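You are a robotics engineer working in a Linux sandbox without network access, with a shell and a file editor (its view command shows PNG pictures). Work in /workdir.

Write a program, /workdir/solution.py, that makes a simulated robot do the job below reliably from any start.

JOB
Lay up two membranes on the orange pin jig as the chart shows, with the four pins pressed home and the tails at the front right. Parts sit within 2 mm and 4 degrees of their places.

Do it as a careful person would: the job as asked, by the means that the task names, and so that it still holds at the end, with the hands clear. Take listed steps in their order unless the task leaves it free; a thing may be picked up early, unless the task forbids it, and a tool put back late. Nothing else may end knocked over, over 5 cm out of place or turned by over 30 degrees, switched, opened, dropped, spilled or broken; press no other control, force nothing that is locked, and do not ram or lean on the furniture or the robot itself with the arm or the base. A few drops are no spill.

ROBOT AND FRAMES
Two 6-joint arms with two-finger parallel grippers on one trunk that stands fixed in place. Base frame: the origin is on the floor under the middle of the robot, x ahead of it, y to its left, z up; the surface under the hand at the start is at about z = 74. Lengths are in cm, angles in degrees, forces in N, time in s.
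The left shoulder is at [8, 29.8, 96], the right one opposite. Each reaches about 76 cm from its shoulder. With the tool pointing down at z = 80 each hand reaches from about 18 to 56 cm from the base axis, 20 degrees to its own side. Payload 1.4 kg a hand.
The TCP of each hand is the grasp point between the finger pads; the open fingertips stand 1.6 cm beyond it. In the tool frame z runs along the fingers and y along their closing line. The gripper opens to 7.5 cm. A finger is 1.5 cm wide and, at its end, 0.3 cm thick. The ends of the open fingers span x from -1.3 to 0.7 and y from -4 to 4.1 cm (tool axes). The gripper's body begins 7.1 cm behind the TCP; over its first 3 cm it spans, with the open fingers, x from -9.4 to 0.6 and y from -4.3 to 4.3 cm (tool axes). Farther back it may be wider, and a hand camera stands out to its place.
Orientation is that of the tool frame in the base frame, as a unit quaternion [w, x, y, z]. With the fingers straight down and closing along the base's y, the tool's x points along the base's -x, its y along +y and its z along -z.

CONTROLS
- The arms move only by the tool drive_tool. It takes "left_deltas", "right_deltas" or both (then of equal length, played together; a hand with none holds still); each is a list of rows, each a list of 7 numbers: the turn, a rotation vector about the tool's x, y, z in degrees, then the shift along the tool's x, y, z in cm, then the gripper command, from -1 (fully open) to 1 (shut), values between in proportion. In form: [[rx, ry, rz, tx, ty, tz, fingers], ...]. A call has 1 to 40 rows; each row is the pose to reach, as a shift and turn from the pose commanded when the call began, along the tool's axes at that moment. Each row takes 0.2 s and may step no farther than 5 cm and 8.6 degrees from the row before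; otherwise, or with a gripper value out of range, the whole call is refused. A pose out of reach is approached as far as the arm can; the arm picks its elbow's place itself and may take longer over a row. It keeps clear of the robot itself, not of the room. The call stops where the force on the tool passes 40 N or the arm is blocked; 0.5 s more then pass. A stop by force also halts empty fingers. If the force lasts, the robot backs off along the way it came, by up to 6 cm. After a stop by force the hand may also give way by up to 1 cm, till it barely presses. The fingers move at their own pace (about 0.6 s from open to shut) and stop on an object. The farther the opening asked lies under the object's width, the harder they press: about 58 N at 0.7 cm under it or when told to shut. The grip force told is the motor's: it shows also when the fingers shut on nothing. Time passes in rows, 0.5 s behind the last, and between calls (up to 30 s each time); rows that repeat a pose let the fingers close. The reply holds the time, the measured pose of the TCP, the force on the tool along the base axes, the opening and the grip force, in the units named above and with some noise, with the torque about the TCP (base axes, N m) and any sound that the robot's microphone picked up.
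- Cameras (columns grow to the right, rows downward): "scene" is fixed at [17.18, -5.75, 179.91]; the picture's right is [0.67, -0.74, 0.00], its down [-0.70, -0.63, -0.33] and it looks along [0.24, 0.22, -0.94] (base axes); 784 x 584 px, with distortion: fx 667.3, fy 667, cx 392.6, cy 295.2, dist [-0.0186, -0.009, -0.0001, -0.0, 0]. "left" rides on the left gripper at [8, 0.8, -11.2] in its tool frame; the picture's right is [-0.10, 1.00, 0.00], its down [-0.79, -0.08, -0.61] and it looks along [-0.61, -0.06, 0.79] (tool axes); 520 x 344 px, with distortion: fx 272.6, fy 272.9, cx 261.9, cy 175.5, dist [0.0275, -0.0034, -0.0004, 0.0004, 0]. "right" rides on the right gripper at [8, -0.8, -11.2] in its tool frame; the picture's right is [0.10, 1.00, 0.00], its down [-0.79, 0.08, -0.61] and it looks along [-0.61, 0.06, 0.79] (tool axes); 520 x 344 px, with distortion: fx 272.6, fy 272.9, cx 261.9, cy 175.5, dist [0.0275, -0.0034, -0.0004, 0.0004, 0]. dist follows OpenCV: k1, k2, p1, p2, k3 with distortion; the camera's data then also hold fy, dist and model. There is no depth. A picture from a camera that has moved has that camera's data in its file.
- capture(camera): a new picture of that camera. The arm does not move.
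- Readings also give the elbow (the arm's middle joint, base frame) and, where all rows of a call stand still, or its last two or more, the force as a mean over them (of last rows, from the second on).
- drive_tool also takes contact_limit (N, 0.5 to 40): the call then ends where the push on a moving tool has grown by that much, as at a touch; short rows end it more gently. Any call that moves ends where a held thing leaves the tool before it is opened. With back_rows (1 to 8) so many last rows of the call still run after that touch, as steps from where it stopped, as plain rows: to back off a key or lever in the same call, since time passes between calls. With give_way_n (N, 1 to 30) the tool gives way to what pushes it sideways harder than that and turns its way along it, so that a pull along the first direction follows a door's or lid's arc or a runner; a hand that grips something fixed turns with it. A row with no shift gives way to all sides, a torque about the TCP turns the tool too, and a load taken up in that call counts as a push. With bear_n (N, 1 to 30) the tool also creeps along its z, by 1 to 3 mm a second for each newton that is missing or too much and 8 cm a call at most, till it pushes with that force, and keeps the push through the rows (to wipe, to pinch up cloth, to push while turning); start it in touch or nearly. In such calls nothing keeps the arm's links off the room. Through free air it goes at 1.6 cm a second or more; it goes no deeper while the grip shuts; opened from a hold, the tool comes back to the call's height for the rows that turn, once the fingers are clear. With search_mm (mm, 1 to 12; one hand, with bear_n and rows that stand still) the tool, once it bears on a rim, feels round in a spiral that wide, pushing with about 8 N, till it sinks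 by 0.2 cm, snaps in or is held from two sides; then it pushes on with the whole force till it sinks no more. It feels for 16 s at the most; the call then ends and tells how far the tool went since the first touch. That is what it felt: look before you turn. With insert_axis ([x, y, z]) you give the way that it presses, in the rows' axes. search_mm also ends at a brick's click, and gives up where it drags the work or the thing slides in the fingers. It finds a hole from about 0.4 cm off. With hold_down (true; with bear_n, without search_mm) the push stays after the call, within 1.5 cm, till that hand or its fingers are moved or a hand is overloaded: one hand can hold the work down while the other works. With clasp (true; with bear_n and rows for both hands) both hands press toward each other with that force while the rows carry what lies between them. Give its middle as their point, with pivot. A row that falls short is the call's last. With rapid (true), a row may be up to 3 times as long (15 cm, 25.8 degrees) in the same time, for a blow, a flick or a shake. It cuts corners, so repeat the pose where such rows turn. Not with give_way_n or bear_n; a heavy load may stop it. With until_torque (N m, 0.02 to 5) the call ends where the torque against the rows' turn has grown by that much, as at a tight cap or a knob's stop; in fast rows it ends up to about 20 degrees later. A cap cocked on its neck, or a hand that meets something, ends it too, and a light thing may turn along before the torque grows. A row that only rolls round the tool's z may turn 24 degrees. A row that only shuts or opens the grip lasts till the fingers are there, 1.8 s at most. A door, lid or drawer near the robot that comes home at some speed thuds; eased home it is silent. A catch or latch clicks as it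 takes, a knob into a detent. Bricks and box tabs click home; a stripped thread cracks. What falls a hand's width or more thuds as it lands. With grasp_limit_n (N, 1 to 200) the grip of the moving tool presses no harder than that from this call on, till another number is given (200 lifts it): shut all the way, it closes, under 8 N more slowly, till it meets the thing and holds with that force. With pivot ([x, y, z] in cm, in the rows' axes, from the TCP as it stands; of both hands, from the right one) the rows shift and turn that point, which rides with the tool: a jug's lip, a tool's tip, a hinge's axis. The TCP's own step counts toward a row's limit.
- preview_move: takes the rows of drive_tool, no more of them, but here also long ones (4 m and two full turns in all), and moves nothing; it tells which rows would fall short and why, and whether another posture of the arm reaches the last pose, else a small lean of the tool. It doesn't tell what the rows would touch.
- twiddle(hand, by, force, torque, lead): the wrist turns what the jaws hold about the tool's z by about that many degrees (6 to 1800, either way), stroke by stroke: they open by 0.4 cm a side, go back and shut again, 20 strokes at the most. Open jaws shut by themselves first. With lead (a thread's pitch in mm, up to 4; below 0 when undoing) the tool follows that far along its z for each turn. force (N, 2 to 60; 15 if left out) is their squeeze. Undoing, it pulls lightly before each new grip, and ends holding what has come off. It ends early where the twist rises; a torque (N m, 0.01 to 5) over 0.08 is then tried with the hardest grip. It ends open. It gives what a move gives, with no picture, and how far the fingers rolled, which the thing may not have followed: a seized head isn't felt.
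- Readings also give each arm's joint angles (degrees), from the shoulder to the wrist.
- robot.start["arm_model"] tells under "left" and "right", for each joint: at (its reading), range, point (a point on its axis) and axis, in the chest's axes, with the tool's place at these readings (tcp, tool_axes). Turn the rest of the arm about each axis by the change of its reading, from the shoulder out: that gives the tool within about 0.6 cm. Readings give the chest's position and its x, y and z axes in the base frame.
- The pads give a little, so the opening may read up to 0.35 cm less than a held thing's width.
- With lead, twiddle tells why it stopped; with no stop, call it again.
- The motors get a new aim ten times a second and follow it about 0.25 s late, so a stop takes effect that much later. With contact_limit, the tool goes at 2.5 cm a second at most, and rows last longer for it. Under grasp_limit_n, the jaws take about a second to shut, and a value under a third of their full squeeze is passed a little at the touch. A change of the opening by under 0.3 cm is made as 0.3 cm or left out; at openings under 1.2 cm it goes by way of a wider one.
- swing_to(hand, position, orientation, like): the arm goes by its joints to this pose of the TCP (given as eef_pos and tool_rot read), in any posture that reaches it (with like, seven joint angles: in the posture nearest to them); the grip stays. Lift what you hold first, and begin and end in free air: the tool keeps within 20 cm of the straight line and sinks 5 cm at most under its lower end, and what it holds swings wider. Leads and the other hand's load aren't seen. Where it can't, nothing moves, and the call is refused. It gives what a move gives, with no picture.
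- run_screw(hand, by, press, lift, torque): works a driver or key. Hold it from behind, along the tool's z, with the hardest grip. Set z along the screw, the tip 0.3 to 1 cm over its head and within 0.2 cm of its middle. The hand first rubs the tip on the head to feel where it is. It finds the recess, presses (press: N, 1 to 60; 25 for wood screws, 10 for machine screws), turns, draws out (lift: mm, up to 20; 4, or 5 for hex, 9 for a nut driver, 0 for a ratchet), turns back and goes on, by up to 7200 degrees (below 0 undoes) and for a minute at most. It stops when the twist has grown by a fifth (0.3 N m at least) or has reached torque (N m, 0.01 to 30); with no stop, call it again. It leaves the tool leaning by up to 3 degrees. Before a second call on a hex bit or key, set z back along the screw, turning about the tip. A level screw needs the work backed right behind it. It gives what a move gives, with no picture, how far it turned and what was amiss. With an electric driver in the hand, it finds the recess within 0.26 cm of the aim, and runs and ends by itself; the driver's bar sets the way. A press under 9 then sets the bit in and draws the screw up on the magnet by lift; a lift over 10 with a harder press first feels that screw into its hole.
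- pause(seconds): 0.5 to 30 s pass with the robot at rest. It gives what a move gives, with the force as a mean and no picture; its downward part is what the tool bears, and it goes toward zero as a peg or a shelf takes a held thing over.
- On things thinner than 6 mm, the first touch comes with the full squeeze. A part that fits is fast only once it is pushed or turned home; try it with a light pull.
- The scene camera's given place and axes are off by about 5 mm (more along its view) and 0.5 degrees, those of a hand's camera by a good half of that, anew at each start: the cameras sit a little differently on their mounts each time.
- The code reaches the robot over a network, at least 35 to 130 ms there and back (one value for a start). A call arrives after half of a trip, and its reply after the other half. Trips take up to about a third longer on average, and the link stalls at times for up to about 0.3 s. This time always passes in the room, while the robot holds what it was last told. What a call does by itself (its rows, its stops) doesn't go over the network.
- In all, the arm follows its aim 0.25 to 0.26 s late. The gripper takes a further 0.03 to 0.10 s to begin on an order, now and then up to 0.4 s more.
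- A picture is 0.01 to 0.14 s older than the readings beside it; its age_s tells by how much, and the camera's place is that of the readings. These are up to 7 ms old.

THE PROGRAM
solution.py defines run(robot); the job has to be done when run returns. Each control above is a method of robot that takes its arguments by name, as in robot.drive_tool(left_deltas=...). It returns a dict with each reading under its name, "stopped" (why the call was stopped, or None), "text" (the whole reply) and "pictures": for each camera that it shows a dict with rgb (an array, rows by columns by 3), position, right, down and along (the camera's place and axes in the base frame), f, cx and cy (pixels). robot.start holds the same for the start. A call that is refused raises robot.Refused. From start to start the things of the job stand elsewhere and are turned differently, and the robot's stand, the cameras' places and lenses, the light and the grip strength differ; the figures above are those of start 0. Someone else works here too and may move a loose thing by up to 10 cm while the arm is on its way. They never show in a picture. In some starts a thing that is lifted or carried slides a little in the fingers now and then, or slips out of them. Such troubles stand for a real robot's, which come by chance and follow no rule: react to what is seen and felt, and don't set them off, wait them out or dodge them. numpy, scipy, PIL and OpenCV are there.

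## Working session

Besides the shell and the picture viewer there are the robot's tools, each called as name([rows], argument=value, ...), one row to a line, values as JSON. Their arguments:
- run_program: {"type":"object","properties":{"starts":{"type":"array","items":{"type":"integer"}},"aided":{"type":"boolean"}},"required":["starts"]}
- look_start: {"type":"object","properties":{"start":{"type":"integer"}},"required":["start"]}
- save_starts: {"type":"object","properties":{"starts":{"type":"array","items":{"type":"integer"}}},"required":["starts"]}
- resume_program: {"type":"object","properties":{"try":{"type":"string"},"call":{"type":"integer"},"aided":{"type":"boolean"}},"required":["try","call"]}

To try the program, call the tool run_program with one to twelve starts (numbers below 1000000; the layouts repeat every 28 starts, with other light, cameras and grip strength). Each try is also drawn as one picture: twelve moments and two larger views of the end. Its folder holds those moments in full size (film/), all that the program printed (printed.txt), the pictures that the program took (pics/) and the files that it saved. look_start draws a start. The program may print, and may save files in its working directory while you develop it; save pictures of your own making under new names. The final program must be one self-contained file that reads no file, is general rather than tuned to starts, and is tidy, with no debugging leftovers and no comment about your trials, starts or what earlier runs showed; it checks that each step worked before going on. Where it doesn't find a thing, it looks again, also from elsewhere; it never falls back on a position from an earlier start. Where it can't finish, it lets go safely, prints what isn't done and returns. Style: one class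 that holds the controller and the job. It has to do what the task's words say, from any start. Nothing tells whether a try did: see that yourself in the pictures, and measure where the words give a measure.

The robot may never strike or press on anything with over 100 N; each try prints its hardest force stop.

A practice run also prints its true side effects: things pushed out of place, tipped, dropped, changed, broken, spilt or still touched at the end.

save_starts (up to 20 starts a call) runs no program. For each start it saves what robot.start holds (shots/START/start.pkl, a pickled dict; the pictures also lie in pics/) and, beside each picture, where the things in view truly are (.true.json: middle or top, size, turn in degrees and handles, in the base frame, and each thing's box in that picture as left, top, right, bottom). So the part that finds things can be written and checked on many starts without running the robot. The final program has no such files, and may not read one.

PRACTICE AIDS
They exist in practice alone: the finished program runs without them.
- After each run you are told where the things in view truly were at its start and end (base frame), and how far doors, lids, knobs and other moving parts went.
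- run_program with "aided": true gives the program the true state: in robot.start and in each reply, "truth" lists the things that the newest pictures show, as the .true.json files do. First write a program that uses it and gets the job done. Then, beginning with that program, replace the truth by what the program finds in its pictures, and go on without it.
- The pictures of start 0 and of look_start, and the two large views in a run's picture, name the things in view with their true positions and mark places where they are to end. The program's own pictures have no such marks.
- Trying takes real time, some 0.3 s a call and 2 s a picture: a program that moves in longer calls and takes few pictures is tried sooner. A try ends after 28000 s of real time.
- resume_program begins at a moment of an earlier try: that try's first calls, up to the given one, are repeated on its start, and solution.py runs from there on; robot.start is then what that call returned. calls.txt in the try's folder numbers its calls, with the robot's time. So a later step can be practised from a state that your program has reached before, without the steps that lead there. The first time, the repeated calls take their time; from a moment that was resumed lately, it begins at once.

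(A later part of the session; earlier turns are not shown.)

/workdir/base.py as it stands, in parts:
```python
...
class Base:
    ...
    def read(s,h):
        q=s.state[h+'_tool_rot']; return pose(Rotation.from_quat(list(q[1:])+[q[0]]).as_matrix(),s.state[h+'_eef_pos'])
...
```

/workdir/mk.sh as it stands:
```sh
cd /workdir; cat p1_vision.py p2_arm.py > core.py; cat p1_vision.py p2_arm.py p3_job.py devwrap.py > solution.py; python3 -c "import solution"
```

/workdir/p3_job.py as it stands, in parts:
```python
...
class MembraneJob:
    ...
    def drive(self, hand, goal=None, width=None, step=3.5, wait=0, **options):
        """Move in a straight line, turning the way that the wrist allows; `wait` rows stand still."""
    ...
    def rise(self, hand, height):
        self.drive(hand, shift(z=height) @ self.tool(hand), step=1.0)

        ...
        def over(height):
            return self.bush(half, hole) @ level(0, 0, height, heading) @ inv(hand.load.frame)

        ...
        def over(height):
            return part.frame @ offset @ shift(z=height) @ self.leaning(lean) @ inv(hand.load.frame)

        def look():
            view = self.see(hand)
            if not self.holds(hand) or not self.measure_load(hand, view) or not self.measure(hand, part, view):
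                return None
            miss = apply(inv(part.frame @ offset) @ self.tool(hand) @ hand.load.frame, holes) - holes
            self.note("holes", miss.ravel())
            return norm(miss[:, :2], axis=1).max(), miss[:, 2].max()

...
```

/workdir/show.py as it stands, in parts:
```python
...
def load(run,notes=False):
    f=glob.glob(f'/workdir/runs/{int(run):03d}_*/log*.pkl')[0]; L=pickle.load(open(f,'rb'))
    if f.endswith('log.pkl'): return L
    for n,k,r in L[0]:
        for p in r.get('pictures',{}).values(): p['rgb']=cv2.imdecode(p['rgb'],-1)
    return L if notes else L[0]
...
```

```bash
cd /workdir; cat p3_job.py
```

```text
# ---------------------------------------------------------------- the job

TRAVEL_Z = 83.5                         # the TCP's height between places
BODY_X, BODY_Z = 16.7, 86.0             # the hands keep ahead of the trunk, or above it
FILM_SQUEEZE, PIN_SQUEEZE, PIN_PUSH = 10, 200, 28
TRIES = 6


class MembraneJob:
    """Drives both arms by what their cameras see, sets the pins and lays up the films."""

    def __init__(self, robot):
        self.robot, self.state = robot, robot.start
        chest = np.array(robot.start["chest position"], float)
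        self.hands = [SimpleNamespace(name=name, side=side, arm=arm_geometry(robot.start["arm_model"][name], chest),
                                      error=np.eye(4), gauged=False, parked=False, width=OPEN, load=None)
                      for name, side in (("left", 1), ("right", -1))]
        self.parts = []
        self.wall = 42.0                # the table is taken to be free of tall things up to this x
        self.sockets = list(SOCKETS)    # places in the block that may still hold a pin
        self.bushes = [(half, hole) for half in (1, 0) for hole in (0, 1)]      # still without a pin
        self.stacks = [0, 0]            # films on each half

    # ------------------------------------------------------------ moving

    def reading(self, hand):
        w, x, y, z = self.state[hand.name + "_tool_rot"]
        return pose(Rotation.from_quat([x, y, z, w]).as_matrix(), self.state[hand.name + "_eef_pos"])

    def opening(self, hand):
        return self.state[hand.name + "_width"]

    def tool(self, hand):
        """Where the tool is: its reading, less the error that the camera has shown."""
        read = self.reading(hand)
        return pose(hand.error[:3, :3] @ read[:3, :3], read[:3, 3] + hand.error[:3, 3])

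    @staticmethod
    def aim(hand, goal):
        """The reading at which the tool is at `goal`."""
        return pose(hand.error[:3, :3].T @ goal[:3, :3], goal[:3, 3] - hand.error[:3, 3])

    def slack(self, hand, goal, width):
        """Positive where the arm can take this pose, clear of the trunk; in degrees, roughly."""
        aim = self.aim(hand, goal)
        points = apply(aim, hand_points(width))
        gap = np.maximum(points[:, 0] - BODY_X, np.minimum(points[:, 2] - BODY_Z, points[:, 0] - 11)).min()
        return min(joints_for(hand.arm, aim)[1], 10 * gap)

    def clear_of_chart(self, goal, width):
        points = apply(goal, hand_points(width))
        return (points[:, 0] < self.wall + 0.35 * (points[:, 2] - TABLE_Z)).all()

    def within_reach(self, hand, goal):
        """The pose itself, or else the nearest one at its height that the arm can take."""
        out = goal[:2, 3] - hand.arm.base[:2]
        for step in sorted(np.arange(-30, 12, 0.75), key=abs):
            moved = shift(*(step * out / norm(out))) @ goal
            if self.slack(hand, moved, hand.width) > 1:
                return moved
        return goal

    def drive(self, hand, goal=None, width=None, step=3.5, wait=0, **options):
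        """Move in a straight line, turning the way that the wrist allows; `wait` rows stand still."""
        hand.width = hand.width if width is None else width
        hand.parked = False
        start = self.reading(hand)
        end = start if goal is None else self.aim(hand, goal)
        first, last = wrist_angles(hand.arm, start), wrist_angles(hand.arm, end)
        swing = abs(last - first) @ (0, 1, 1, 0) + abs((last - first) @ (1, 0, 0, -1))
        count = max(1, int(np.ceil(max(norm(end[:3, 3] - start[:3, 3]) / step, swing / 7))))
        rows = []
        for share in np.arange(1, count + 1)[:22] / count:
            between = pose(wrist_pose(*(first + share * (last - first)))[:3, :3],
                           start[:3, 3] + share * (end[:3, 3] - start[:3, 3]))
            move = inv(start) @ between
            rows.append([*rotation_vector(move).tolist(), *move[:3, 3].tolist(), 1 - 2 * hand.width / OPEN])
        self.state = self.robot.drive_tool(**{hand.name + "_deltas": rows + rows[-1:] * wait}, **options)
        if count > len(rows) and not self.state["stopped"] and "out of reach" not in self.state["text"]:
            self.drive(hand, goal, step=step, wait=wait, **options)

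    def holds(self, hand):
        """Whether the load is still between the fingers."""
        size = 2 * PIN_RADIUS if hand.load.kind == "pin" else FILM_WIDTH
        return self.opening(hand) > size - 0.45

    def travel(self, hand, goal, width=None):
        """Go to a pose above everything that lies on the table, and in front of the chart."""
        for other in self.hands:
            if other is not hand and not other.parked and goal[1, 3] * hand.side < 40:
                self.park(other)
        start = self.tool(hand)
        ends = [shift(z=max(0.0, TRAVEL_Z - end[2, 3])) @ end for end in (start, goal)]
        way = [self.within_reach(hand, end) for end in ends]
        if norm(goal[:2, 3] - start[:2, 3]) > 12 or norm(rotation_vector(inv(start) @ goal)) > 25:
            way[1:1] = [self.within_reach(hand, shift(x=min(0.0, self.wall - 12 - end[0, 3])) @ end) for end in ends]
        for point in way + [goal]:
            move = inv(self.tool(hand)) @ point
            if norm(move[:3, 3]) > 1 or norm(rotation_vector(move)) > 3:
                self.drive(hand, point, width)
            if hand.load and not self.holds(hand):
                return
        if width is not None and abs(self.opening(hand) - width) > 0.3:
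            self.drive(hand, width=width, wait=1)

    def park(self, hand):
        if not hand.parked:
            self.travel(hand, shift(25, 45 * hand.side, 98) @ DOWN)
            hand.parked = True

    # ------------------------------------------------------------ looking

    def see(self, hand):
        view = make_view(self.robot.capture(camera=hand.name)["pictures"][hand.name])
        view.tool = inv(view.pose) @ self.reading(hand)
        view.pose = self.tool(hand) @ inv(view.tool)
        hide_fingers(view, view.tool, self.opening(hand))
        return view

    def known(self, kind):
        return [part for part in self.parts if part.kind == kind]

    def lacking(self, kind):
        """How many parts of this kind the job still needs and has not found."""
        if kind in LAYERS:
            return sum(count <= LAYERS.index(kind) for count in self.stacks) - len(self.known(kind))
        return 1 - len(self.known(kind))

    def survey(self, view, middle, radius, tilts=(0,)):
        """Note the parts in a picture that have not been found yet."""
        for part in self.parts:
            hide(view, inv(view.pose) @ part.frame, footprint(part.kind))
        for kind in ("jig", "white", "green", "clear", "block"):
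            height = REST_Z if kind in LAYERS else PLATE_Z
            while self.lacking(kind) > 0:
                fit = find(view, kind, level(*middle, height, 0), radius, np.arange(-180, 180, 4.0), tilts=tilts)
                self.note("survey", kind, fit and (round(fit.fit, 2), round(fit.shown, 2), (view.pose @ fit.frame)[:3, 3], yaw_of(view.pose @ fit.frame)))
                if not fit or fit.fit < (0.8 if kind == "block" else 0.62) or fit.shown < 0.5:
                    break
                frame = view.pose @ fit.frame
                self.parts.append(SimpleNamespace(kind=kind, frame=level(*frame[:2, 3], height, yaw_of(frame))))
                hide(view, fit.frame, footprint(kind))

    def look_around(self, kinds):
        """Look with the scene camera, then with the hands, till the parts of these kinds are found."""
        for hand in self.hands:
            self.park(hand)
        self.survey(make_view(self.robot.capture(camera="scene")["pictures"]["scene"]), (46, 10), (30, 60))
        for x, y, side in [(x, y, side) for y in (8, 38) for side in (1, -1) for x in (26, 38)]:
            if all(self.lacking(kind) <= 0 for kind in kinds):
                return
            hand = self.hands[side < 0]
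            self.travel(hand, self.within_reach(hand, shift(x, side * y, 98) @ DOWN), OPEN)
            self.survey(self.see(hand), (x + 10, side * y), (22, 28), (0,) if hand.gauged else (-4, 0, 4))
        lost = [kind for kind in kinds if self.lacking(kind) > 0]
        if lost:
            raise RuntimeError("could not find: " + ", ".join(lost))

    def part(self, kind):
        if not self.known(kind):
            self.look_around([kind])
        return self.known(kind)[0]

    def model_of(self, part):
        """The edges of a part that no film covers."""
        model = MODELS[part.kind]
        if part.kind == "jig":
            for (x, y), count in zip(HALVES, self.stacks):
                covered = (abs(model[:, 1] - y) < 3.0) & (model[:, 0] - x > -9.1) & (model[:, 5] != OUTLINE)
                model = model[~covered] if count else model
        return model

    def measure(self, hand, part, view=None):
        """Find a level part with a hand's camera.  Its tilt and height show the arm's error."""
        view = view or self.see(hand)
        yaws = np.arange(-44, 45, 4.0)
        fit = find(view, part.kind, part.frame, (12, 12), yaws if part.kind == "block" else np.r_[yaws, yaws + 180],
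                   self.model_of(part), (0,) if hand.gauged else (-4, 0, 4))
        if not fit or fit.fit < 0.55 or fit.hit.sum() < 30:
            self.note("measure failed", part.kind, fit and (fit.fit, fit.hit.sum()))
            return False
        seen, tcp = view.pose @ fit.frame, self.tool(hand)[:3, 3]
        found = level(*seen[:2, 3], part.frame[2, 3], yaw_of(seen))
        if not hand.gauged and norm(found[:2, 3] - part.frame[:2, 3]) < 5 and abs(yaw_of(inv(found) @ part.frame)) < 9:
            found = part.frame
            correction = found @ inv(seen)
        else:
            correction = shift(*tcp) @ pose((found @ inv(seen))[:3, :3]) @ shift(*-tcp)
            correction[2, 3] += found[2, 3] - (correction @ seen)[2, 3]
            found = correction @ seen
        self.note("measure", hand.name, part.kind, "fit %.2f n %d" % (fit.fit, fit.hit.sum()), np.array(fit.share), "tilt %.1f" % tilt_of(seen), "d", apply(correction, tcp) - tcp, "moved", (inv(part.frame) @ found)[:2, 3], "%.1f" % yaw_of(inv(part.frame) @ found))
        hand.error = pose(correction[:3, :3] @ hand.error[:3, :3], hand.error[:3, 3] + apply(correction, tcp) - tcp)
        hand.gauged, part.frame = True, found
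        if part.kind == "jig":
            self.wall = max(self.wall, apply(found, footprint("jig"))[:, 0].max() + 2)
        return True

    def forget(self, part):
        self.parts = [other for other in self.parts if other is not part]

    def look_at(self, hand, part):
        """Measure a part from a good height, empty-handed."""
        out = part.frame[:2, 3] - hand.arm.base[:2]
        above = level(*part.frame[:3, 3], np.degrees(np.arctan2(out[1], out[0]))) @ shift(-2) @ grip_pose(0, 13, 0, 10)
        self.travel(hand, self.within_reach(hand, above), OPEN)
        return self.measure(hand, part)

    def approach(self, hand, part, grip, width, heights):
        """Lower the open hand to `grip` (a pose in the part's frame), looking at each height.

        Gives up where the part is not where the grip was planned for."""
        planned = part.frame
        self.travel(hand, self.within_reach(hand, shift(z=7) @ part.frame @ grip), width)
        for height in (*heights, 0, 0, 0, 0):
            if not self.measure(hand, part):
                self.drive(hand, self.within_reach(hand, shift(z=5) @ self.tool(hand)))
                if not self.measure(hand, part):
                    self.forget(part)
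                return False
            moved = inv(planned) @ part.frame
            if norm(moved[:2, 3]) > 2.5 or abs(yaw_of(moved)) > 8:
                return False
            miss = inv(part.frame @ grip) @ self.tool(hand)
            if abs(miss[:3, 3]).max() < 0.17 and norm(rotation_vector(miss)) < 1.5:
                return True
            self.drive(hand, shift(z=height) @ part.frame @ grip, step=1.5)
        self.note("approach miss", miss[:3, 3], rotation_vector(miss))
        return abs(miss[:3, 3]).max() < 0.35

    def rise(self, hand, height):
        self.drive(hand, shift(z=height) @ self.tool(hand), step=1.0)

    # ------------------------------------------------------------ pins

    def bush(self, half, hole):
        return self.part("jig").frame @ shift(*HALVES[half]) @ shift(*HOLES[hole])

    def pin_heading(self, hand, place, pitch, at_jig):
        """The cost of the best way to face an upright pin at `place`, and its heading there."""
        out = place[:2, 3] - hand.arm.base[:2]
        radial = np.degrees(np.arctan2(out[1], out[0])) - yaw_of(place)
        best = (np.inf, 0)
        for aside in range(-105, 106, 15):
            goals = [place @ grip_pose(0, height, radial + aside, pitch) for height in (0.5, 3.5)]
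            slack = min(self.slack(hand, goal, 2.6) for goal in goals)
            if slack > 2 and (not at_jig or self.clear_of_chart(goals[0], 2.6)):
                lengthwise = 0 if at_jig else abs(np.cos(np.radians(radial + aside)))
                best = min(best, (abs(aside) / 90 + lengthwise + 0.3 * max(0, 14 - slack), radial + aside))
        return best

    def plan_pin(self, half, hole):
        plans = []
        for hand, pitch in itertools.product(self.hands, (0, 10, 20, 28, 35)):
            cost = self.pin_heading(hand, self.bush(half, hole), pitch, True)[0] + abs(pitch - 10) / 10
            for socket in self.sockets if np.isfinite(cost) else ():
                extra, heading = self.pin_heading(hand, self.part("block").frame @ shift(socket), pitch, False)
                plans.append(SimpleNamespace(cost=cost + extra - 0.5 * (not hand.parked), hand=hand, pitch=pitch,
                                             socket=socket, heading=heading))
        return min((plan for plan in plans if np.isfinite(plan.cost)), key=lambda plan: plan.cost, default=None)

    def take_pin(self, plan):
        hand, block = plan.hand, self.part("block")
        if not self.approach(hand, block, shift(plan.socket) @ grip_pose(0, 0.5, plan.heading, plan.pitch), 2.6, (2.3,)):
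            return False
        self.drive(hand, width=0, wait=3, grasp_limit_n=PIN_SQUEEZE)
        self.sockets.remove(plan.socket)
        self.measure(hand, block)
        foot = block.frame @ shift(plan.socket, 0, -PIN_DEPTH) @ turn(z=plan.heading)
        hand.load = SimpleNamespace(kind="pin", frame=inv(self.tool(hand)) @ foot)
        self.note("pin", hand.load.frame[:3, 3], self.opening(hand))
        if self.holds(hand):
            self.rise(hand, 2.5)
        return self.holds(hand)

    def press_pin(self, hand, half, hole, pitch):
        """Set the held pin on a bush and press it till it snaps home."""
        heading = self.pin_heading(hand, self.bush(half, hole), pitch, True)[1]
        jig = self.part("jig")

        def over(height):
            return self.bush(half, hole) @ level(0, 0, height, heading) @ inv(hand.load.frame)

        def foot():
            return (inv(self.bush(half, hole)) @ self.tool(hand) @ hand.load.frame)[:3, 3]

        self.travel(hand, self.within_reach(hand, over(5)))
        for height in (1.5, 0.4, 0.4, 0.4, 0.4, 0.4):
            if not self.holds(hand) or not self.measure(hand, jig):
                return False
            if norm(foot()[:2]) < 0.12 and foot()[2] < 0.7:
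                break
            self.drive(hand, over(height), step=1.5)
        self.note("over bush", foot())
        downward = self.tool(hand)[:3, :3].T @ (0, 0, -1)
        self.drive(hand, wait=9, bear_n=PIN_PUSH, search_mm=4, insert_axis=downward.tolist())
        snapped = "snap" in self.state["text"]
        self.measure(hand, jig)
        self.note("pressed", snapped, foot())
        return snapped

    def let_go(self, hand, width):
        self.drive(hand, width=width, wait=2)
        hand.load = None
        self.rise(hand, 3)

    def set_pin(self, half, hole):
        for _ in range(TRIES):
            plan = self.plan_pin(half, hole)
            if plan is None:
                raise RuntimeError("no pin can be brought to a bush")
            self.note("pin plan", half, hole, plan.hand.name, plan.pitch, plan.socket, round(plan.heading), round(plan.cost, 1))
            if self.take_pin(plan) and self.press_pin(plan.hand, half, hole, plan.pitch):
                self.let_go(plan.hand, 2.6)
                self.bushes.remove((half, hole))
                return
            if plan.hand.load:
                raise RuntimeError("pin trouble")
        raise RuntimeError("a pin would not go in")

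    # ------------------------------------------------------------ films

    def half(self, index):
        return self.part("jig").frame @ shift(*HALVES[index])

    @staticmethod
    def leaning(lean):
        """A film turned about the line through its holes."""
        return shift(y=HOLES[0][1]) @ turn(x=lean) @ shift(y=-HOLES[0][1])

    def plan_lean(self, hand, place, grip, roll=0):
        """The cost of the best lean of a film, held by `grip`, over a place, and that lean."""
        best = (np.inf, 0)
        for lean in (0, 5, -5, 10, -10, 15, -15):
            if abs(lean + roll) <= 15 and abs(lean) / 3 < best[0]:
                goals = [place @ shift(z=height) @ self.leaning(lean) @ grip for height in (1.0, 3.0)]
                slack = min(self.slack(hand, goal, 6.6) for goal in goals)
                if slack > 2 and self.clear_of_chart(goals[0], 6.6):
                    best = min(best, (abs(lean) / 3 + 0.25 * max(0, 14 - slack), lean))
        return best

    def plan_film(self, hand, source, place):
        """The easiest grip with which a hand can take a film from `source` to `place`."""
        best = SimpleNamespace(cost=np.inf)
        if max(norm(frame[:2, 3] - hand.arm.base[:2]) for frame in (source, place)) > 70:
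            return best
        grips = sorted((abs(x) / 3 + abs(pitch) / 10 + abs(roll) / 3, x, heading, pitch, roll)
                       for x in (0, -2.5, 2.5, -5, 5) for heading in (0, 180)
                       for pitch in (0, 10, 20, 28, 35, -10, -20) for roll in (0, 5, -5, 10, -10))
        for cost, x, heading, pitch, roll in grips:
            if cost >= best.cost:
                break
            grip = grip_pose(x, -0.5 - FILM_WIDTH / 2 * np.sin(np.radians(abs(roll))), heading, pitch, roll)
            slack = min(self.slack(hand, source @ shift(z=height) @ grip, 7.0) for height in (0, 2))
            if slack > 2:
                cost += 0.25 * max(0, 14 - slack) + self.plan_lean(hand, place, grip, roll)[0]
                if cost < best.cost:
                    best = SimpleNamespace(cost=cost, hand=hand, grip=grip, roll=roll, text=(x, heading, pitch, roll))
        return best

    def plan_route(self, film, index):
        """The first leg of a film's way to a half: straight there, or to the block for the other hand."""
        plans = []
        for hand, other in (self.hands, self.hands[::-1]):
            plans.append((self.plan_film(hand, film.frame, self.half(index)), 0, False))
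            if self.known("block") and not self.sockets and film.frame[2, 3] > PLATE_Z + 0.5 and plans[-1][0].cost > 6:
                block = self.known("block")[0].frame
                shelf = block @ turn(z=180 * (abs(yaw_of(inv(block) @ film.frame)) > 90))
                plans.append((self.plan_film(hand, film.frame, shelf),
                              6 + self.plan_film(other, shelf, self.half(index)).cost, True))
        plan, extra, relay = min(plans, key=lambda entry: entry[0].cost + entry[1])
        plan.cost, plan.relay, plan.film, plan.index = plan.cost + extra, relay, film, index
        return plan

    def measure_load(self, hand, view):
        """Find the held film in the picture, and hide it there."""
        load = hand.load
        fits = []
        for tip, sink in ((0, 0), (0, -0.5), (5, 0), (-5, 0), (10, 0), (-10, 0)):
            tipped = shift(z=1.1) @ turn(y=tip) @ shift(z=-1.1)
            fit = track(view, view.tool @ tipped @ load.frame @ shift(z=sink), MODELS[load.kind],
                        (2, 4, 1, 0.4, 0.15, 0.4), signed=False)
            fits += [fit] if fit else []
        fit = max(fits, key=lambda fit: fit.score, default=None)
        if not fit or fit.fit < 0.5:
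            self.note("load not seen", fit and fit.fit)
            return False
        self.note("load", load.kind, "fit %.2f" % fit.fit, np.array(fit.share), (inv(view.tool @ load.frame) @ fit.frame)[:3, 3], rotation_vector(inv(view.tool @ load.frame) @ fit.frame))
        load.frame = inv(view.tool) @ fit.frame
        hide(view, fit.frame, MODELS[load.kind][:, :3])
        return True

    def take_film(self, plan):
        hand, film = plan.hand, plan.film
        if not self.approach(hand, film, plan.grip, 7.0, (2.0,)):
            return False
        self.drive(hand, width=0, wait=3, grasp_limit_n=FILM_SQUEEZE)
        hand.load = SimpleNamespace(kind=film.kind, frame=inv(self.tool(hand)) @ film.frame)
        if not self.holds(hand) or not self.measure_load(hand, self.see(hand)):
            self.let_go(hand, 7.0)
            return False
        self.forget(film)
        self.rise(hand, 2)
        return True

    def lower_film(self, hand, part, offset, roll):
        """Line the held film up over a place (`offset` in a part) and lower it there."""
        lean = self.plan_lean(hand, part.frame @ offset, inv(hand.load.frame), roll)[1]
        holes = np.c_[HOLES, (0, 0)]

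        def over(height):
            return part.frame @ offset @ shift(z=height) @ self.leaning(lean) @ inv(hand.load.frame)

        def look():
            view = self.see(hand)
            if not self.holds(hand) or not self.measure_load(hand, view) or not self.measure(hand, part, view):
                return None
            miss = apply(inv(part.frame @ offset) @ self.tool(hand) @ hand.load.frame, holes) - holes
            self.note("holes", miss.ravel())
            return norm(miss[:, :2], axis=1).max(), miss[:, 2].max()

        self.travel(hand, self.within_reach(hand, over(7)))
        for attempt in range(10):
            miss = look()
            if miss is None:
                return False
            if miss[0] < 0.15 + 0.02 * attempt and miss[1] < 3.2:
                tips = apply(over(0), [(x, y, 1.6) for x in (-0.6, 0.5) for y in (-3.3, 3.3)])
                low = part.frame[2, 3] + 0.35 - tips[:, 2].min()
                self.drive(hand, over(low), step=0.5)
                miss = look()
                if miss is None or (miss[0] < 0.35 and miss[1] < low + 0.4):
                    return miss is not None
                self.rise(hand, 2)
            else:
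                self.drive(hand, over(2.7), step=1.5)
        return False

    def lay_film(self, kind):
        """Bring one film of this kind onto a half that waits for it."""
        for _ in range(TRIES):
            if self.lacking(kind) > 0:
                self.look_around([kind])
            films = self.known(kind)
            halves = [index for index in (0, 1) if self.stacks[index] == LAYERS.index(kind)]
            choices = [[self.plan_route(film, index) for film, index in zip(films, order)]
                       for order in itertools.permutations(halves)]
            plans = min(choices, key=lambda plans: sum(min(plan.cost, 100) for plan in plans))
            plan = min(plans, key=lambda plan: (plan.film.frame[2, 3] > PLATE_Z + 0.5, plan.relay, plan.cost))
            if not np.isfinite(plan.cost):
                raise RuntimeError(f"a {kind} film is out of reach")
            self.note("film plan", kind, plan.hand.name, plan.index, plan.text, plan.relay, round(plan.cost, 1))
            hand = plan.hand
            if not self.take_film(plan):
                continue
            if plan.relay:
                block = self.part("block")
                offset = turn(z=180 * (abs(yaw_of(inv(block.frame) @ plan.film.frame)) > 90))
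                if not self.lower_film(hand, block, offset, plan.roll):
                    raise RuntimeError("relay trouble")
                self.let_go(hand, 6.6)
                self.parts.append(SimpleNamespace(kind=kind, frame=block.frame @ offset @ shift(z=0.08)))
                continue
            if not self.lower_film(hand, self.part("jig"), shift(*HALVES[plan.index]), plan.roll):
                raise RuntimeError("film trouble")
            self.let_go(hand, 6.6)
            self.stacks[plan.index] += 1
            self.drive(hand, self.within_reach(hand, shift(z=4) @ self.tool(hand)), OPEN)
            self.measure(hand, self.part("jig"))
            return
        raise RuntimeError(f"a {kind} film could not be laid")

    # ------------------------------------------------------------ the whole job

    def prepare(self):
        self.look_around(("jig", "block") + LAYERS)
        for hand in self.hands[::-1]:
            for _ in range(TRIES):
                if self.look_at(hand, self.part("jig")):
                    break
                self.forget(self.part("jig"))

    def run(self):
        try:
            self.prepare()
            for half, hole in list(self.bushes):
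                self.set_pin(half, hole)
            for kind in LAYERS:
                self.lay_film(kind)
                self.lay_film(kind)
        except (RuntimeError, self.robot.Refused) as trouble:
            print("Not finished:", trouble)
        for hand in self.hands:
            self.park(hand)


def run(robot):
    MembraneJob(robot).run()
```

run_program(starts=[8], aided=true)

```text
start 8: the program ran to its end; ended at 161 s after 153 calls; force stops 0; side effects: lu lower0 is still touched; picture: runs/016_start8/film.png
truly, at the start (base frame, cm): pin jig middle [43.5, -1.0, 74.6], turned -90.0 degrees; clear keypad film middle [34.3, 27.7, 76.0], turned -101.0 degrees; green keypad film middle [43.1, 26.1, 76.0], turned -101.0 degrees; white spacer film middle [52.3, 26.3, 76.0], turned -101.0 degrees; white spacer film middle [28.7, -26.7, 76.0], turned -93.0 degrees; clear keypad film middle [37.6, -29.0, 76.0], turned -93.0 degrees; green keypad film middle [46.6, -29.5, 76.0], turned -93.0 degrees; register pin middle [30.8, 8.0, 75.7], turned -91.0 degrees; register pin middle [30.7, 4.6, 75.7], turned -91.0 degrees; register pin middle [30.7, 1.2, 75.7], turned -91.0 degrees; register pin middle [30.7, -2.2, 75.7], turned -91.0 degrees; pin block middle [30.7, 2.9, 74.6], turned -91.0 degrees; film rest middle [37.7, -27.1, 75.0], turned -93.0 degrees; film rest middle [43.5, 27.9, 75.0], turned -101.0 degrees; lay-up chart middle [69.9, -0.6, 87.3], turned -88.0 degrees
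truly, at the end (base frame, cm): pin jig middle [43.5, -1.0, 74.6], turned -90.0 degrees; clear keypad film middle [34.3, 27.7, 76.0], turned -101.0 degrees; green keypad film middle [28.3, 43.5, 97.0], turned 0.0 degrees; white spacer film middle [52.3, 26.3, 76.0], turned -101.0 degrees; white spacer film middle [28.7, -26.7, 76.0], turned -93.0 degrees; clear keypad film middle [37.6, -29.0, 76.0], turned -93.0 degrees; green keypad film middle [46.6, -29.5, 76.0], turned -93.0 degrees; register pin middle [40.6, -7.7, 75.7], turned -115.0 degrees; register pin middle [49.0, 8.1, 75.7], turned -115.0 degrees; register pin middle [40.6, 8.1, 75.7], turned -81.0 degrees; register pin middle [49.0, -7.7, 75.7], turned -98.0 degrees; film rest middle [37.7, -27.1, 75.0], turned -93.0 degrees; film rest middle [43.5, 27.9, 75.0], turned -101.0 degrees
Not finished: film trouble
```

```bash
cd /workdir; cat runs/016_*/out.txt | tail -50
```

```text
119 load green fit 0.96 [0.96 0.95 1.  ] [-0.01  0.01  0.  ] [-0.11 -0.13  0.1 ]
119 measure left jig fit 0.97 n 167 [1.  1.  0.5] tilt 0.2 d [ 0.    0.   -0.14] moved [0.01 0.03] 0.0
119 holes [-0.11 -0.13  2.33 -0.11 -0.12  2.18]
121 load green fit 0.96 [0.93 0.98 0.88] [ 0.01 -0.03  0.01] [ 0.13 -0.28 -0.09]
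121 measure left jig fit 0.98 n 159 [1.   1.   0.73] tilt 0.2 d [ 0.   -0.    0.07] moved [ 0.05 -0.02] -0.1
121 holes [ 0.   -0.03  0.96  0.    0.05  1.12]
123 load green fit 0.97 [0.98 0.96 1.  ] [0.03 0.03 0.  ] [-0.17 -0.06  0.09]
123 measure left jig fit 1.00 n 174 [1. 1. 1.] tilt 0.1 d [ 0.    0.   -0.11] moved [-0.01 -0.02] -0.1
123 holes [0.06 0.04 2.45 0.06 0.12 2.6 ]
125 load green fit 0.97 [0.98 0.98 0.81] [-0.02 -0.03  0.03] [0.03 0.03 0.02]
125 measure left jig fit 0.99 n 163 [1.   1.   0.93] tilt 0.1 d [0.   0.   0.09] moved [ 0.13 -0.09] -0.2
125 holes [-0.05 -0.03  1.1  -0.05  0.05  1.32]
127 load green fit 0.95 [0.93 0.94 1.  ] [ 0.   -0.01 -0.02] [ 0.04 -0.09 -0.02]
127 measure left jig fit 0.98 n 170 [1.  1.  0.6] tilt 0.1 d [-0.   0.  -0.1] moved [-0.04 -0.02] -0.0
127 holes [-0.11 -0.09  2.64 -0.11 -0.01  2.84]
129 load green fit 0.96 [0.96 0.98 0.81] [-0.    0.   -0.03] [ 0.22 -0.26 -0.05]
129 measure left jig fit 0.98 n 159 [1.  1.  0.8] tilt 0.1 d [0.   0.   0.15] moved [ 0.03 -0.  ] 0.0
129 holes [0.05 0.03 1.16 0.04 0.07 1.29]
131 load green fit 0.96 [0.98 0.95 1.  ] [ 0.02 -0.01 -0.01] [-0.23  0.02 -0.06]
131 measure left jig fit 0.99 n 173 [1.   1.   0.92] tilt 0.1 d [ 0.   -0.   -0.14] moved [ 0.01 -0.04] -0.1
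131 holes [0.09 0.04 2.55 0.09 0.09 2.64]
133 load green fit 0.96 [0.96 0.98 0.88] [-0.02  0.02  0.01] [ 0.31 -0.15  0.03]
133 measure left jig fit 0.98 n 160 [1.   0.99 0.87] tilt 0.1 d [0.   0.   0.13] moved [-0.02  0.05] 0.0
133 holes [0.01 0.02 1.16 0.01 0.06 1.27]
135 load green fit 0.97 [0.98 0.97 1.  ] [-0.03  0.01  0.03] [-0.32  0.11 -0.  ]
135 measure left jig fit 0.99 n 169 [1.  1.  0.8] tilt 0.0 d [ 0.   -0.   -0.14] moved [-0.02  0.  ] 0.0
135 holes [-0.03 -0.02  2.58 -0.03 -0.01  2.61]
137 load green fit 0.96 [0.96 0.97 0.94] [ 0.05 -0.01 -0.  ] [ 0.39 -0.15  0.03]
137 measure left jig fit 0.98 n 161 [1.   1.   0.73] tilt 0.2 d [0.   0.   0.14] moved [0.03 0.  ] 0.1
137 holes [0.03 0.05 1.27 0.03 0.06 1.41]
139 load green fit 0.94 [0.95 0.93 1.  ] [ 0.01  0.05 -0.01] [-0.26  0.14  0.02]
139 measure left jig fit 0.98 n 172 [1.  1.  0.7] tilt 0.1 d [ 0.   -0.   -0.09] moved [-0.02 -0.04] -0.1
139 holes [0.04 0.11 2.87 0.04 0.12 2.83]
141 load green fit 0.95 [0.95 0.95 0.88] [ 0.01 -0.03 -0.01] [ 0.43 -0.08 -0.03]
141 measure left jig fit 0.98 n 158 [1.  1.  0.8] tilt 0.1 d [0.  0.  0.1] moved [-0.03  0.07] 0.1
141 holes [0.04 0.05 1.13 0.04 0.04 1.15]
143 load green fit 0.96 [1.   0.94 1.  ] [ 0. -0. -0.] [-0.23  0.02 -0.04]
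143 measure left jig fit 0.98 n 167 [1.  1.  0.6] tilt 0.0 d [ 0.    0.   -0.12] moved [ 0.06 -0.08] -0.1
143 holes [0.   0.03 2.59 0.   0.01 2.54]
145 load green fit 0.96 [1.   0.98 0.75] [-0.01 -0.01  0.  ] [-0.09 -0.    0.12]
145 measure left jig fit 0.97 n 158 [1.   1.   0.67] tilt 0.1 d [0.   0.   0.12] moved [0.01 0.02] 0.1
145 holes [-0.    0.02  1.18 -0.   -0.01  1.18]
147 load green fit 0.96 [0.98 0.95 1.  ] [-0.03  0.01  0.  ] [-0.11  0.02 -0.09]
147 measure left jig fit 0.99 n 169 [1.  1.  0.8] tilt 0.1 d [ 0.    0.   -0.13] moved [-0.08  0.02] -0.0
147 holes [-0.    0.    2.67 -0.   -0.02  2.63]
149 load green fit 0.96 [0.98 0.96 0.88] [0.01 0.02 0.02] [0.11 0.3  0.02]
149 measure left jig fit 0.99 n 164 [1.   1.   0.93] tilt 0.0 d [0.   0.   0.14] moved [-0.06  0.12] 0.2
149 holes [ 0.04 -0.03  1.31  0.04 -0.06  1.33]
Not finished: film trouble
cpu 17
```

```bash
cd /workdir; cat runs/016_*/out.txt | sed -n 1,200p | tail -n +60 | head -45; python3 -c "
from show import *
L=load(16)
for i in (118,120,122,124,126,128):
    n,k,r=L[i]; print(i,n,{a:(np.round(np.array(b)[-1],2).tolist(),len(b)) if 'deltas' in a else b for a,b in k.items()}); print(r['left_eef_pos'],r['left_force'],r['left_width'])
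print(L[120][2]['text'])
"; python3 show.py 16 2 1.4 119 121 125 149
```

```text
96 over bush [-0.05 -0.07  0.2 ]
   # 97 drive_tool ['the right tool went since the first touch: [0.01, 0.0, -0.65]', 'heard: snap', 'stopped in row 10 (right hand): it sank and bears again, or is held from two sides; the commanded pose is now the measured one']
98 measure right jig fit 0.99 n 302 [1.   1.   0.97] tilt 0.1 d [-0.    0.    0.04] moved [-0.05 -0.03] 0.0
98 pressed True [-0.04 -0.02 -1.01]
100 film plan green left 0 (0, 0, 0, 0) False 0.0
105 measure left green fit 0.92 n 177 [0.77 1.   1.  ] tilt 1.4 d [-0.   0.   0.3] moved [-0.73 -0.33] 0.4
107 measure left green fit 0.92 n 195 [0.76 1.   1.  ] tilt 0.3 d [-0.    0.    0.07] moved [-0.01  0.04] -0.1
109 measure left green fit 0.94 n 190 [0.79 1.   1.  ] tilt 0.3 d [ 0.    0.   -0.04] moved [0.07 0.02] -0.0
111 load green fit 0.99 [1.   0.98 1.  ] [ 0.02 -0.02  0.02] [-0.44 -0.11  0.02]
115 load green fit 0.93 [0.98 0.9  1.  ] [0.03 0.01 0.02] [ 0.28 -0.08 -0.15]
115 measure left jig fit 1.00 n 155 [1. 1. 1.] tilt 1.6 d [ 0.   -0.   -0.36] moved [-0.28 -0.58] 0.7
115 holes [0.27 0.83 7.19 0.26 0.58 6.88]
117 load green fit 0.98 [1.   0.98 1.  ] [-0.02  0.01 -0.32] [0.08 0.54 0.08]
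117 measure left jig fit 1.00 n 175 [1. 1. 1.] tilt 0.4 d [0.   0.   0.06] moved [0.11 0.03] 0.0
117 holes [-0.18  0.03  2.68 -0.18 -0.01  2.37]
119 load green fit 0.96 [0.96 0.95 1.  ] [-0.01  0.01  0.  ] [-0.11 -0.13  0.1 ]
119 measure left jig fit 0.97 n 167 [1.  1.  0.5] tilt 0.2 d [ 0.    0.   -0.14] moved [0.01 0.03] 0.0
119 holes [-0.11 -0.13  2.33 -0.11 -0.12  2.18]
121 load green fit 0.96 [0.93 0.98 0.88] [ 0.01 -0.03  0.01] [ 0.13 -0.28 -0.09]
121 measure left jig fit 0.98 n 159 [1.   1.   0.73] tilt 0.2 d [ 0.   -0.    0.07] moved [ 0.05 -0.02] -0.1
121 holes [ 0.   -0.03  0.96  0.    0.05  1.12]
123 load green fit 0.97 [0.98 0.96 1.  ] [0.03 0.03 0.  ] [-0.17 -0.06  0.09]
123 measure left jig fit 1.00 n 174 [1. 1. 1.] tilt 0.1 d [ 0.    0.   -0.11] moved [-0.01 -0.02] -0.1
123 holes [0.06 0.04 2.45 0.06 0.12 2.6 ]
125 load green fit 0.97 [0.98 0.98 0.81] [-0.02 -0.03  0.03] [0.03 0.03 0.02]
125 measure left jig fit 0.99 n 163 [1.   1.   0.93] tilt 0.1 d [0.   0.   0.09] moved [ 0.13 -0.09] -0.2
125 holes [-0.05 -0.03  1.1  -0.05  0.05  1.32]
127 load green fit 0.95 [0.93 0.94 1.  ] [ 0.   -0.01 -0.02] [ 0.04 -0.09 -0.02]
127 measure left jig fit 0.98 n 170 [1.  1.  0.6] tilt 0.1 d [-0.   0.  -0.1] moved [-0.04 -0.02] -0.0
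127 holes [-0.11 -0.09  2.64 -0.11 -0.01  2.84]
129 load green fit 0.96 [0.96 0.98 0.81] [-0.    0.   -0.03] [ 0.22 -0.26 -0.05]
129 measure left jig fit 0.98 n 159 [1.  1.  0.8] tilt 0.1 d [0.   0.   0.15] moved [ 0.03 -0.  ] 0.0
129 holes [0.05 0.03 1.16 0.04 0.07 1.29]
131 load green fit 0.96 [0.98 0.95 1.  ] [ 0.02 -0.01 -0.01] [-0.23  0.02 -0.06]
131 measure left jig fit 0.99 n 173 [1.   1.   0.92] tilt 0.1 d [ 0.   -0.   -0.14] moved [ 0.01 -0.04] -0.1
131 holes [0.09 0.04 2.55 0.09 0.09 2.64]
133 load green fit 0.96 [0.96 0.98 0.88] [-0.02  0.02  0.01] [ 0.31 -0.15  0.03]
133 measure left jig fit 0.98 n 160 [1.   0.99 0.87] tilt 0.1 d [0.   0.   0.13] moved [-0.02  0.05] 0.0
133 holes [0.01 0.02 1.16 0.01 0.06 1.27]
135 load green fit 0.97 [0.98 0.97 1.  ] [-0.03  0.01  0.03] [-0.32  0.11 -0.  ]
135 measure left jig fit 0.99 n 169 [1.  1.  0.8] tilt 0.0 d [ 0.   -0.   -0.14] moved [-0.02  0.  ] 0.0
135 holes [-0.03 -0.02  2.58 -0.03 -0.01  2.61]
137 load green fit 0.96 [0.96 0.97 0.94] [ 0.05 -0.01 -0.  ] [ 0.39 -0.15  0.03]
137 measure left jig fit 0.98 n 161 [1.   1.   0.73] tilt 0.2 d [0.   0.   0.14] moved [0.03 0.  ] 0.1
137 holes [0.03 0.05 1.27 0.03 0.06 1.41]
118 drive_tool {'left_deltas': ([0.24, -1.14, -0.16, -0.16, -0.01, -0.17, 1.0], 1)}
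[38.66, -0.39, 78.99] [4.7, -5.2, -2.2] 5.55
120 drive_tool {'left_deltas': ([-0.28, -0.51, 0.07, -0.03, 0.11, 1.62, 1.0], 4)}
[38.81, -0.52, 77.69] [0.7, -0.5, 1.1] 5.55
122 drive_tool {'left_deltas': ([-0.0, 0.0, -0.0, -0.11, 0.0, -2.0, 1.0], 2)}
[38.83, -0.54, 79.29] [0.1, 0.1, -2.6] 5.55
124 drive_tool {'left_deltas': ([-0.26, 0.52, 0.3, 0.17, -0.08, 1.87, 1.0], 4)}
[38.69, -0.56, 77.84] [-3.5, 3.4, 2.4] 5.55
126 drive_tool {'left_deltas': ([-0.0, 0.0, -0.0, -0.12, 0.02, -2.0, 1.0], 2)}
[38.63, -0.46, 79.5] [1.3, 0.0, -3.3] 5.55
128 drive_tool {'left_deltas': ([0.18, 0.71, 0.29, -0.01, 0.03, 2.08, 1.0], 5)}
[38.73, -0.66, 77.86] [-1.5, 1.5, 2.4] 5.55
t: 135.1
left_eef_pos: [38.81, -0.52, 77.69]
left_tool_rot: [0.021, 0.686, 0.727, -0.019]
left_force: [0.7, -0.5, 1.1]
left_wrist_torque: [0.06, -0.01, -0.03]
left_width: 5.55
left_gripper_force: 10.3
left_joint angles: [45.9, 54.8, 0.0, 70.5, 52.2, 87.9, -40.8]
left_elbow: [22.4, 13.09, 111.21]
right_eef_pos: [25.94, -44.41, 98.69]
right_tool_rot: [0.019, 0.012, 1.0, 0.007]
right_force: [-1.3, -0.1, 0.6]
right_wrist_torque: [-0.04, 0.0, 0.0]
right_width: 2.66
right_gripper_force: 0.1
right_joint angles: [-31.9, 1.1, 0.0, 101.6, 75.9, 88.2, -30.5]
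right_elbow: [8.12, -31.3, 122.4]
left joints allow a turn about the tool's z of: [70.0, -160.0]
chest position: [-0.0, 0.01, 96.02]
chest axes: [[1.0, 0.0, 0.0], [0.0, 1.0, 0.0], [0.0, 0.0, 1.0]]
```

View /workdir/pics/a.png

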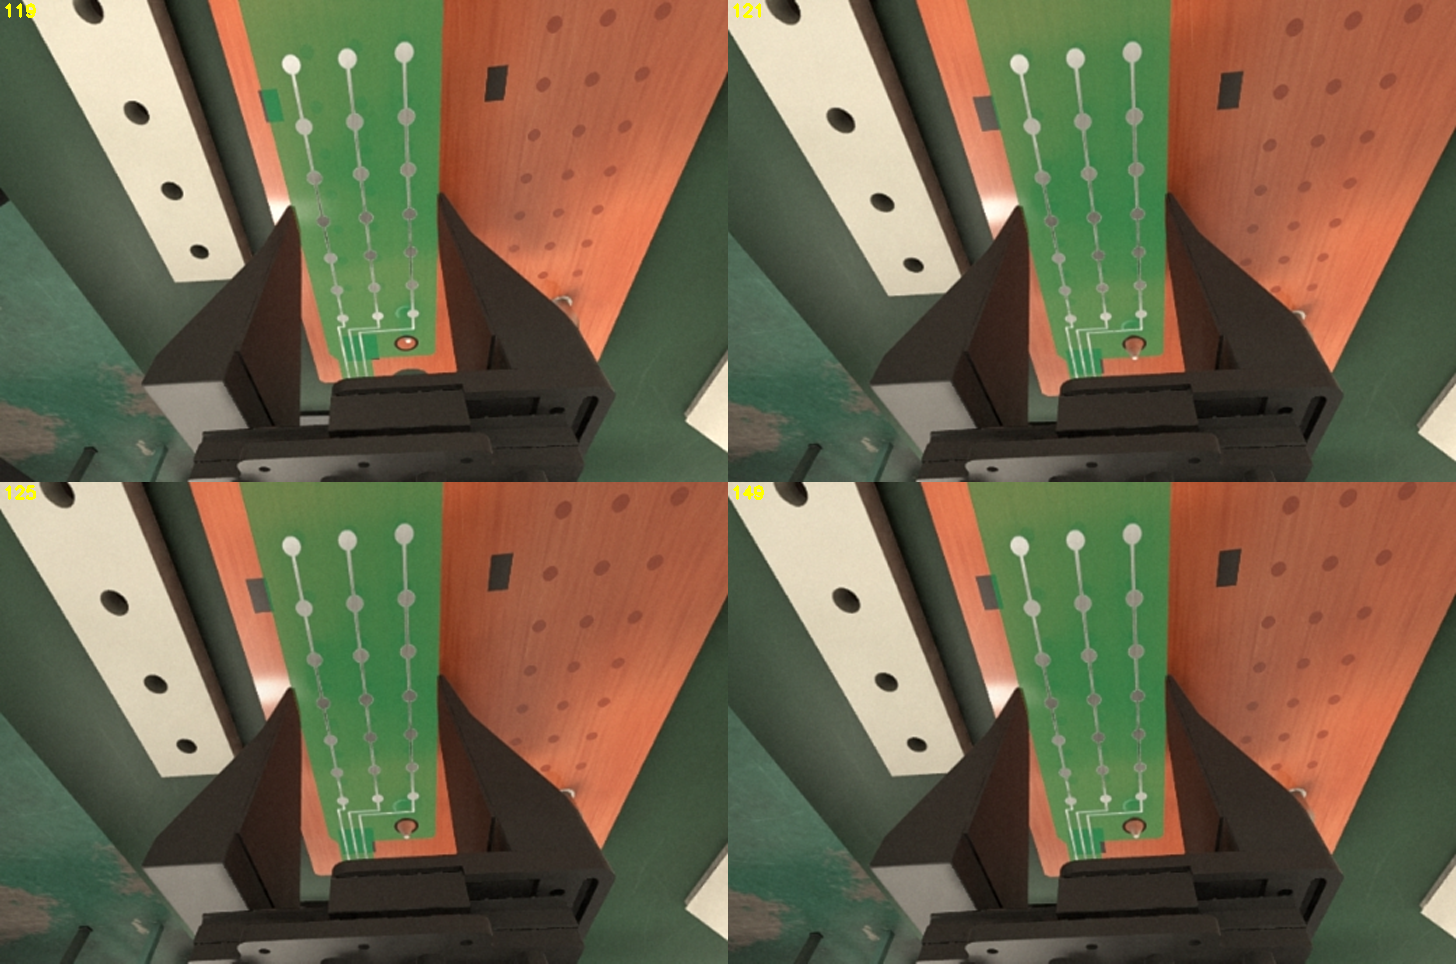

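```bash
cd /workdir; python3 - <<'E'
s=open('p3_job.py').read()
old=s[s.index("                self.drive(hand, over(low), step=0.5)\n"):s.index("                self.rise(hand, 2)\n            else:")]
new='''                for _ in range(3):
                    self.drive(hand, over(low), step=0.5)
                    miss = look()
                    if miss is None:
                        return False
                    if miss[0] > 0.35 or miss[1] < low + 0.35:
                        break
                if miss[0] < 0.35 and miss[1] < 1.5:
                    return True
'''
s=s.replace(old,new)
open('p3_job.py','w').write(s)
E
sh mk.sh
```

```text
(no output)
```

run_program(starts=[8], aided=true)

```text
start 8: the program ran to its end; ended at 281 s after 271 calls; force stops 0; side effects: none; picture: runs/017_start8/film.png
truly, at the start (base frame, cm): pin jig middle [43.5, -1.0, 74.6], turned -90.0 degrees; clear keypad film middle [34.3, 27.7, 76.0], turned -101.0 degrees; green keypad film middle [43.1, 26.1, 76.0], turned -101.0 degrees; white spacer film middle [52.3, 26.3, 76.0], turned -101.0 degrees; white spacer film middle [28.7, -26.7, 76.0], turned -93.0 degrees; clear keypad film middle [37.6, -29.0, 76.0], turned -93.0 degrees; green keypad film middle [46.6, -29.5, 76.0], turned -93.0 degrees; register pin middle [30.8, 8.0, 75.7], turned -91.0 degrees; register pin middle [30.7, 4.6, 75.7], turned -91.0 degrees; register pin middle [30.7, 1.2, 75.7], turned -91.0 degrees; register pin middle [30.7, -2.2, 75.7], turned -91.0 degrees; pin block middle [30.7, 2.9, 74.6], turned -91.0 degrees; film rest middle [37.7, -27.1, 75.0], turned -93.0 degrees; film rest middle [43.5, 27.9, 75.0], turned -101.0 degrees; lay-up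 chart middle [69.9, -0.6, 87.3], turned -88.0 degrees
truly, at the end (base frame, cm): pin jig middle [43.5, -1.0, 74.6], turned -90.0 degrees; clear keypad film middle [39.4, -1.7, 75.4], turned -90.0 degrees; green keypad film middle [39.3, -1.7, 75.2], turned -90.0 degrees; white spacer film middle [47.8, 0.2, 75.3], turned -90.0 degrees; white spacer film middle [39.4, 0.2, 75.3], turned -90.0 degrees; clear keypad film middle [47.8, -1.8, 75.4], turned -90.0 degrees; green keypad film middle [47.7, -1.7, 75.2], turned -90.0 degrees; register pin middle [40.6, -7.7, 75.7], turned -115.0 degrees; register pin middle [49.1, 8.1, 75.7], turned -116.0 degrees; register pin middle [40.7, 8.1, 75.7], turned -81.0 degrees; register pin middle [49.1, -7.7, 75.7], turned -98.0 degrees; film rest middle [37.7, -27.1, 75.0], turned -93.0 degrees; film rest middle [43.5, 27.9, 75.0], turned -101.0 degrees
```

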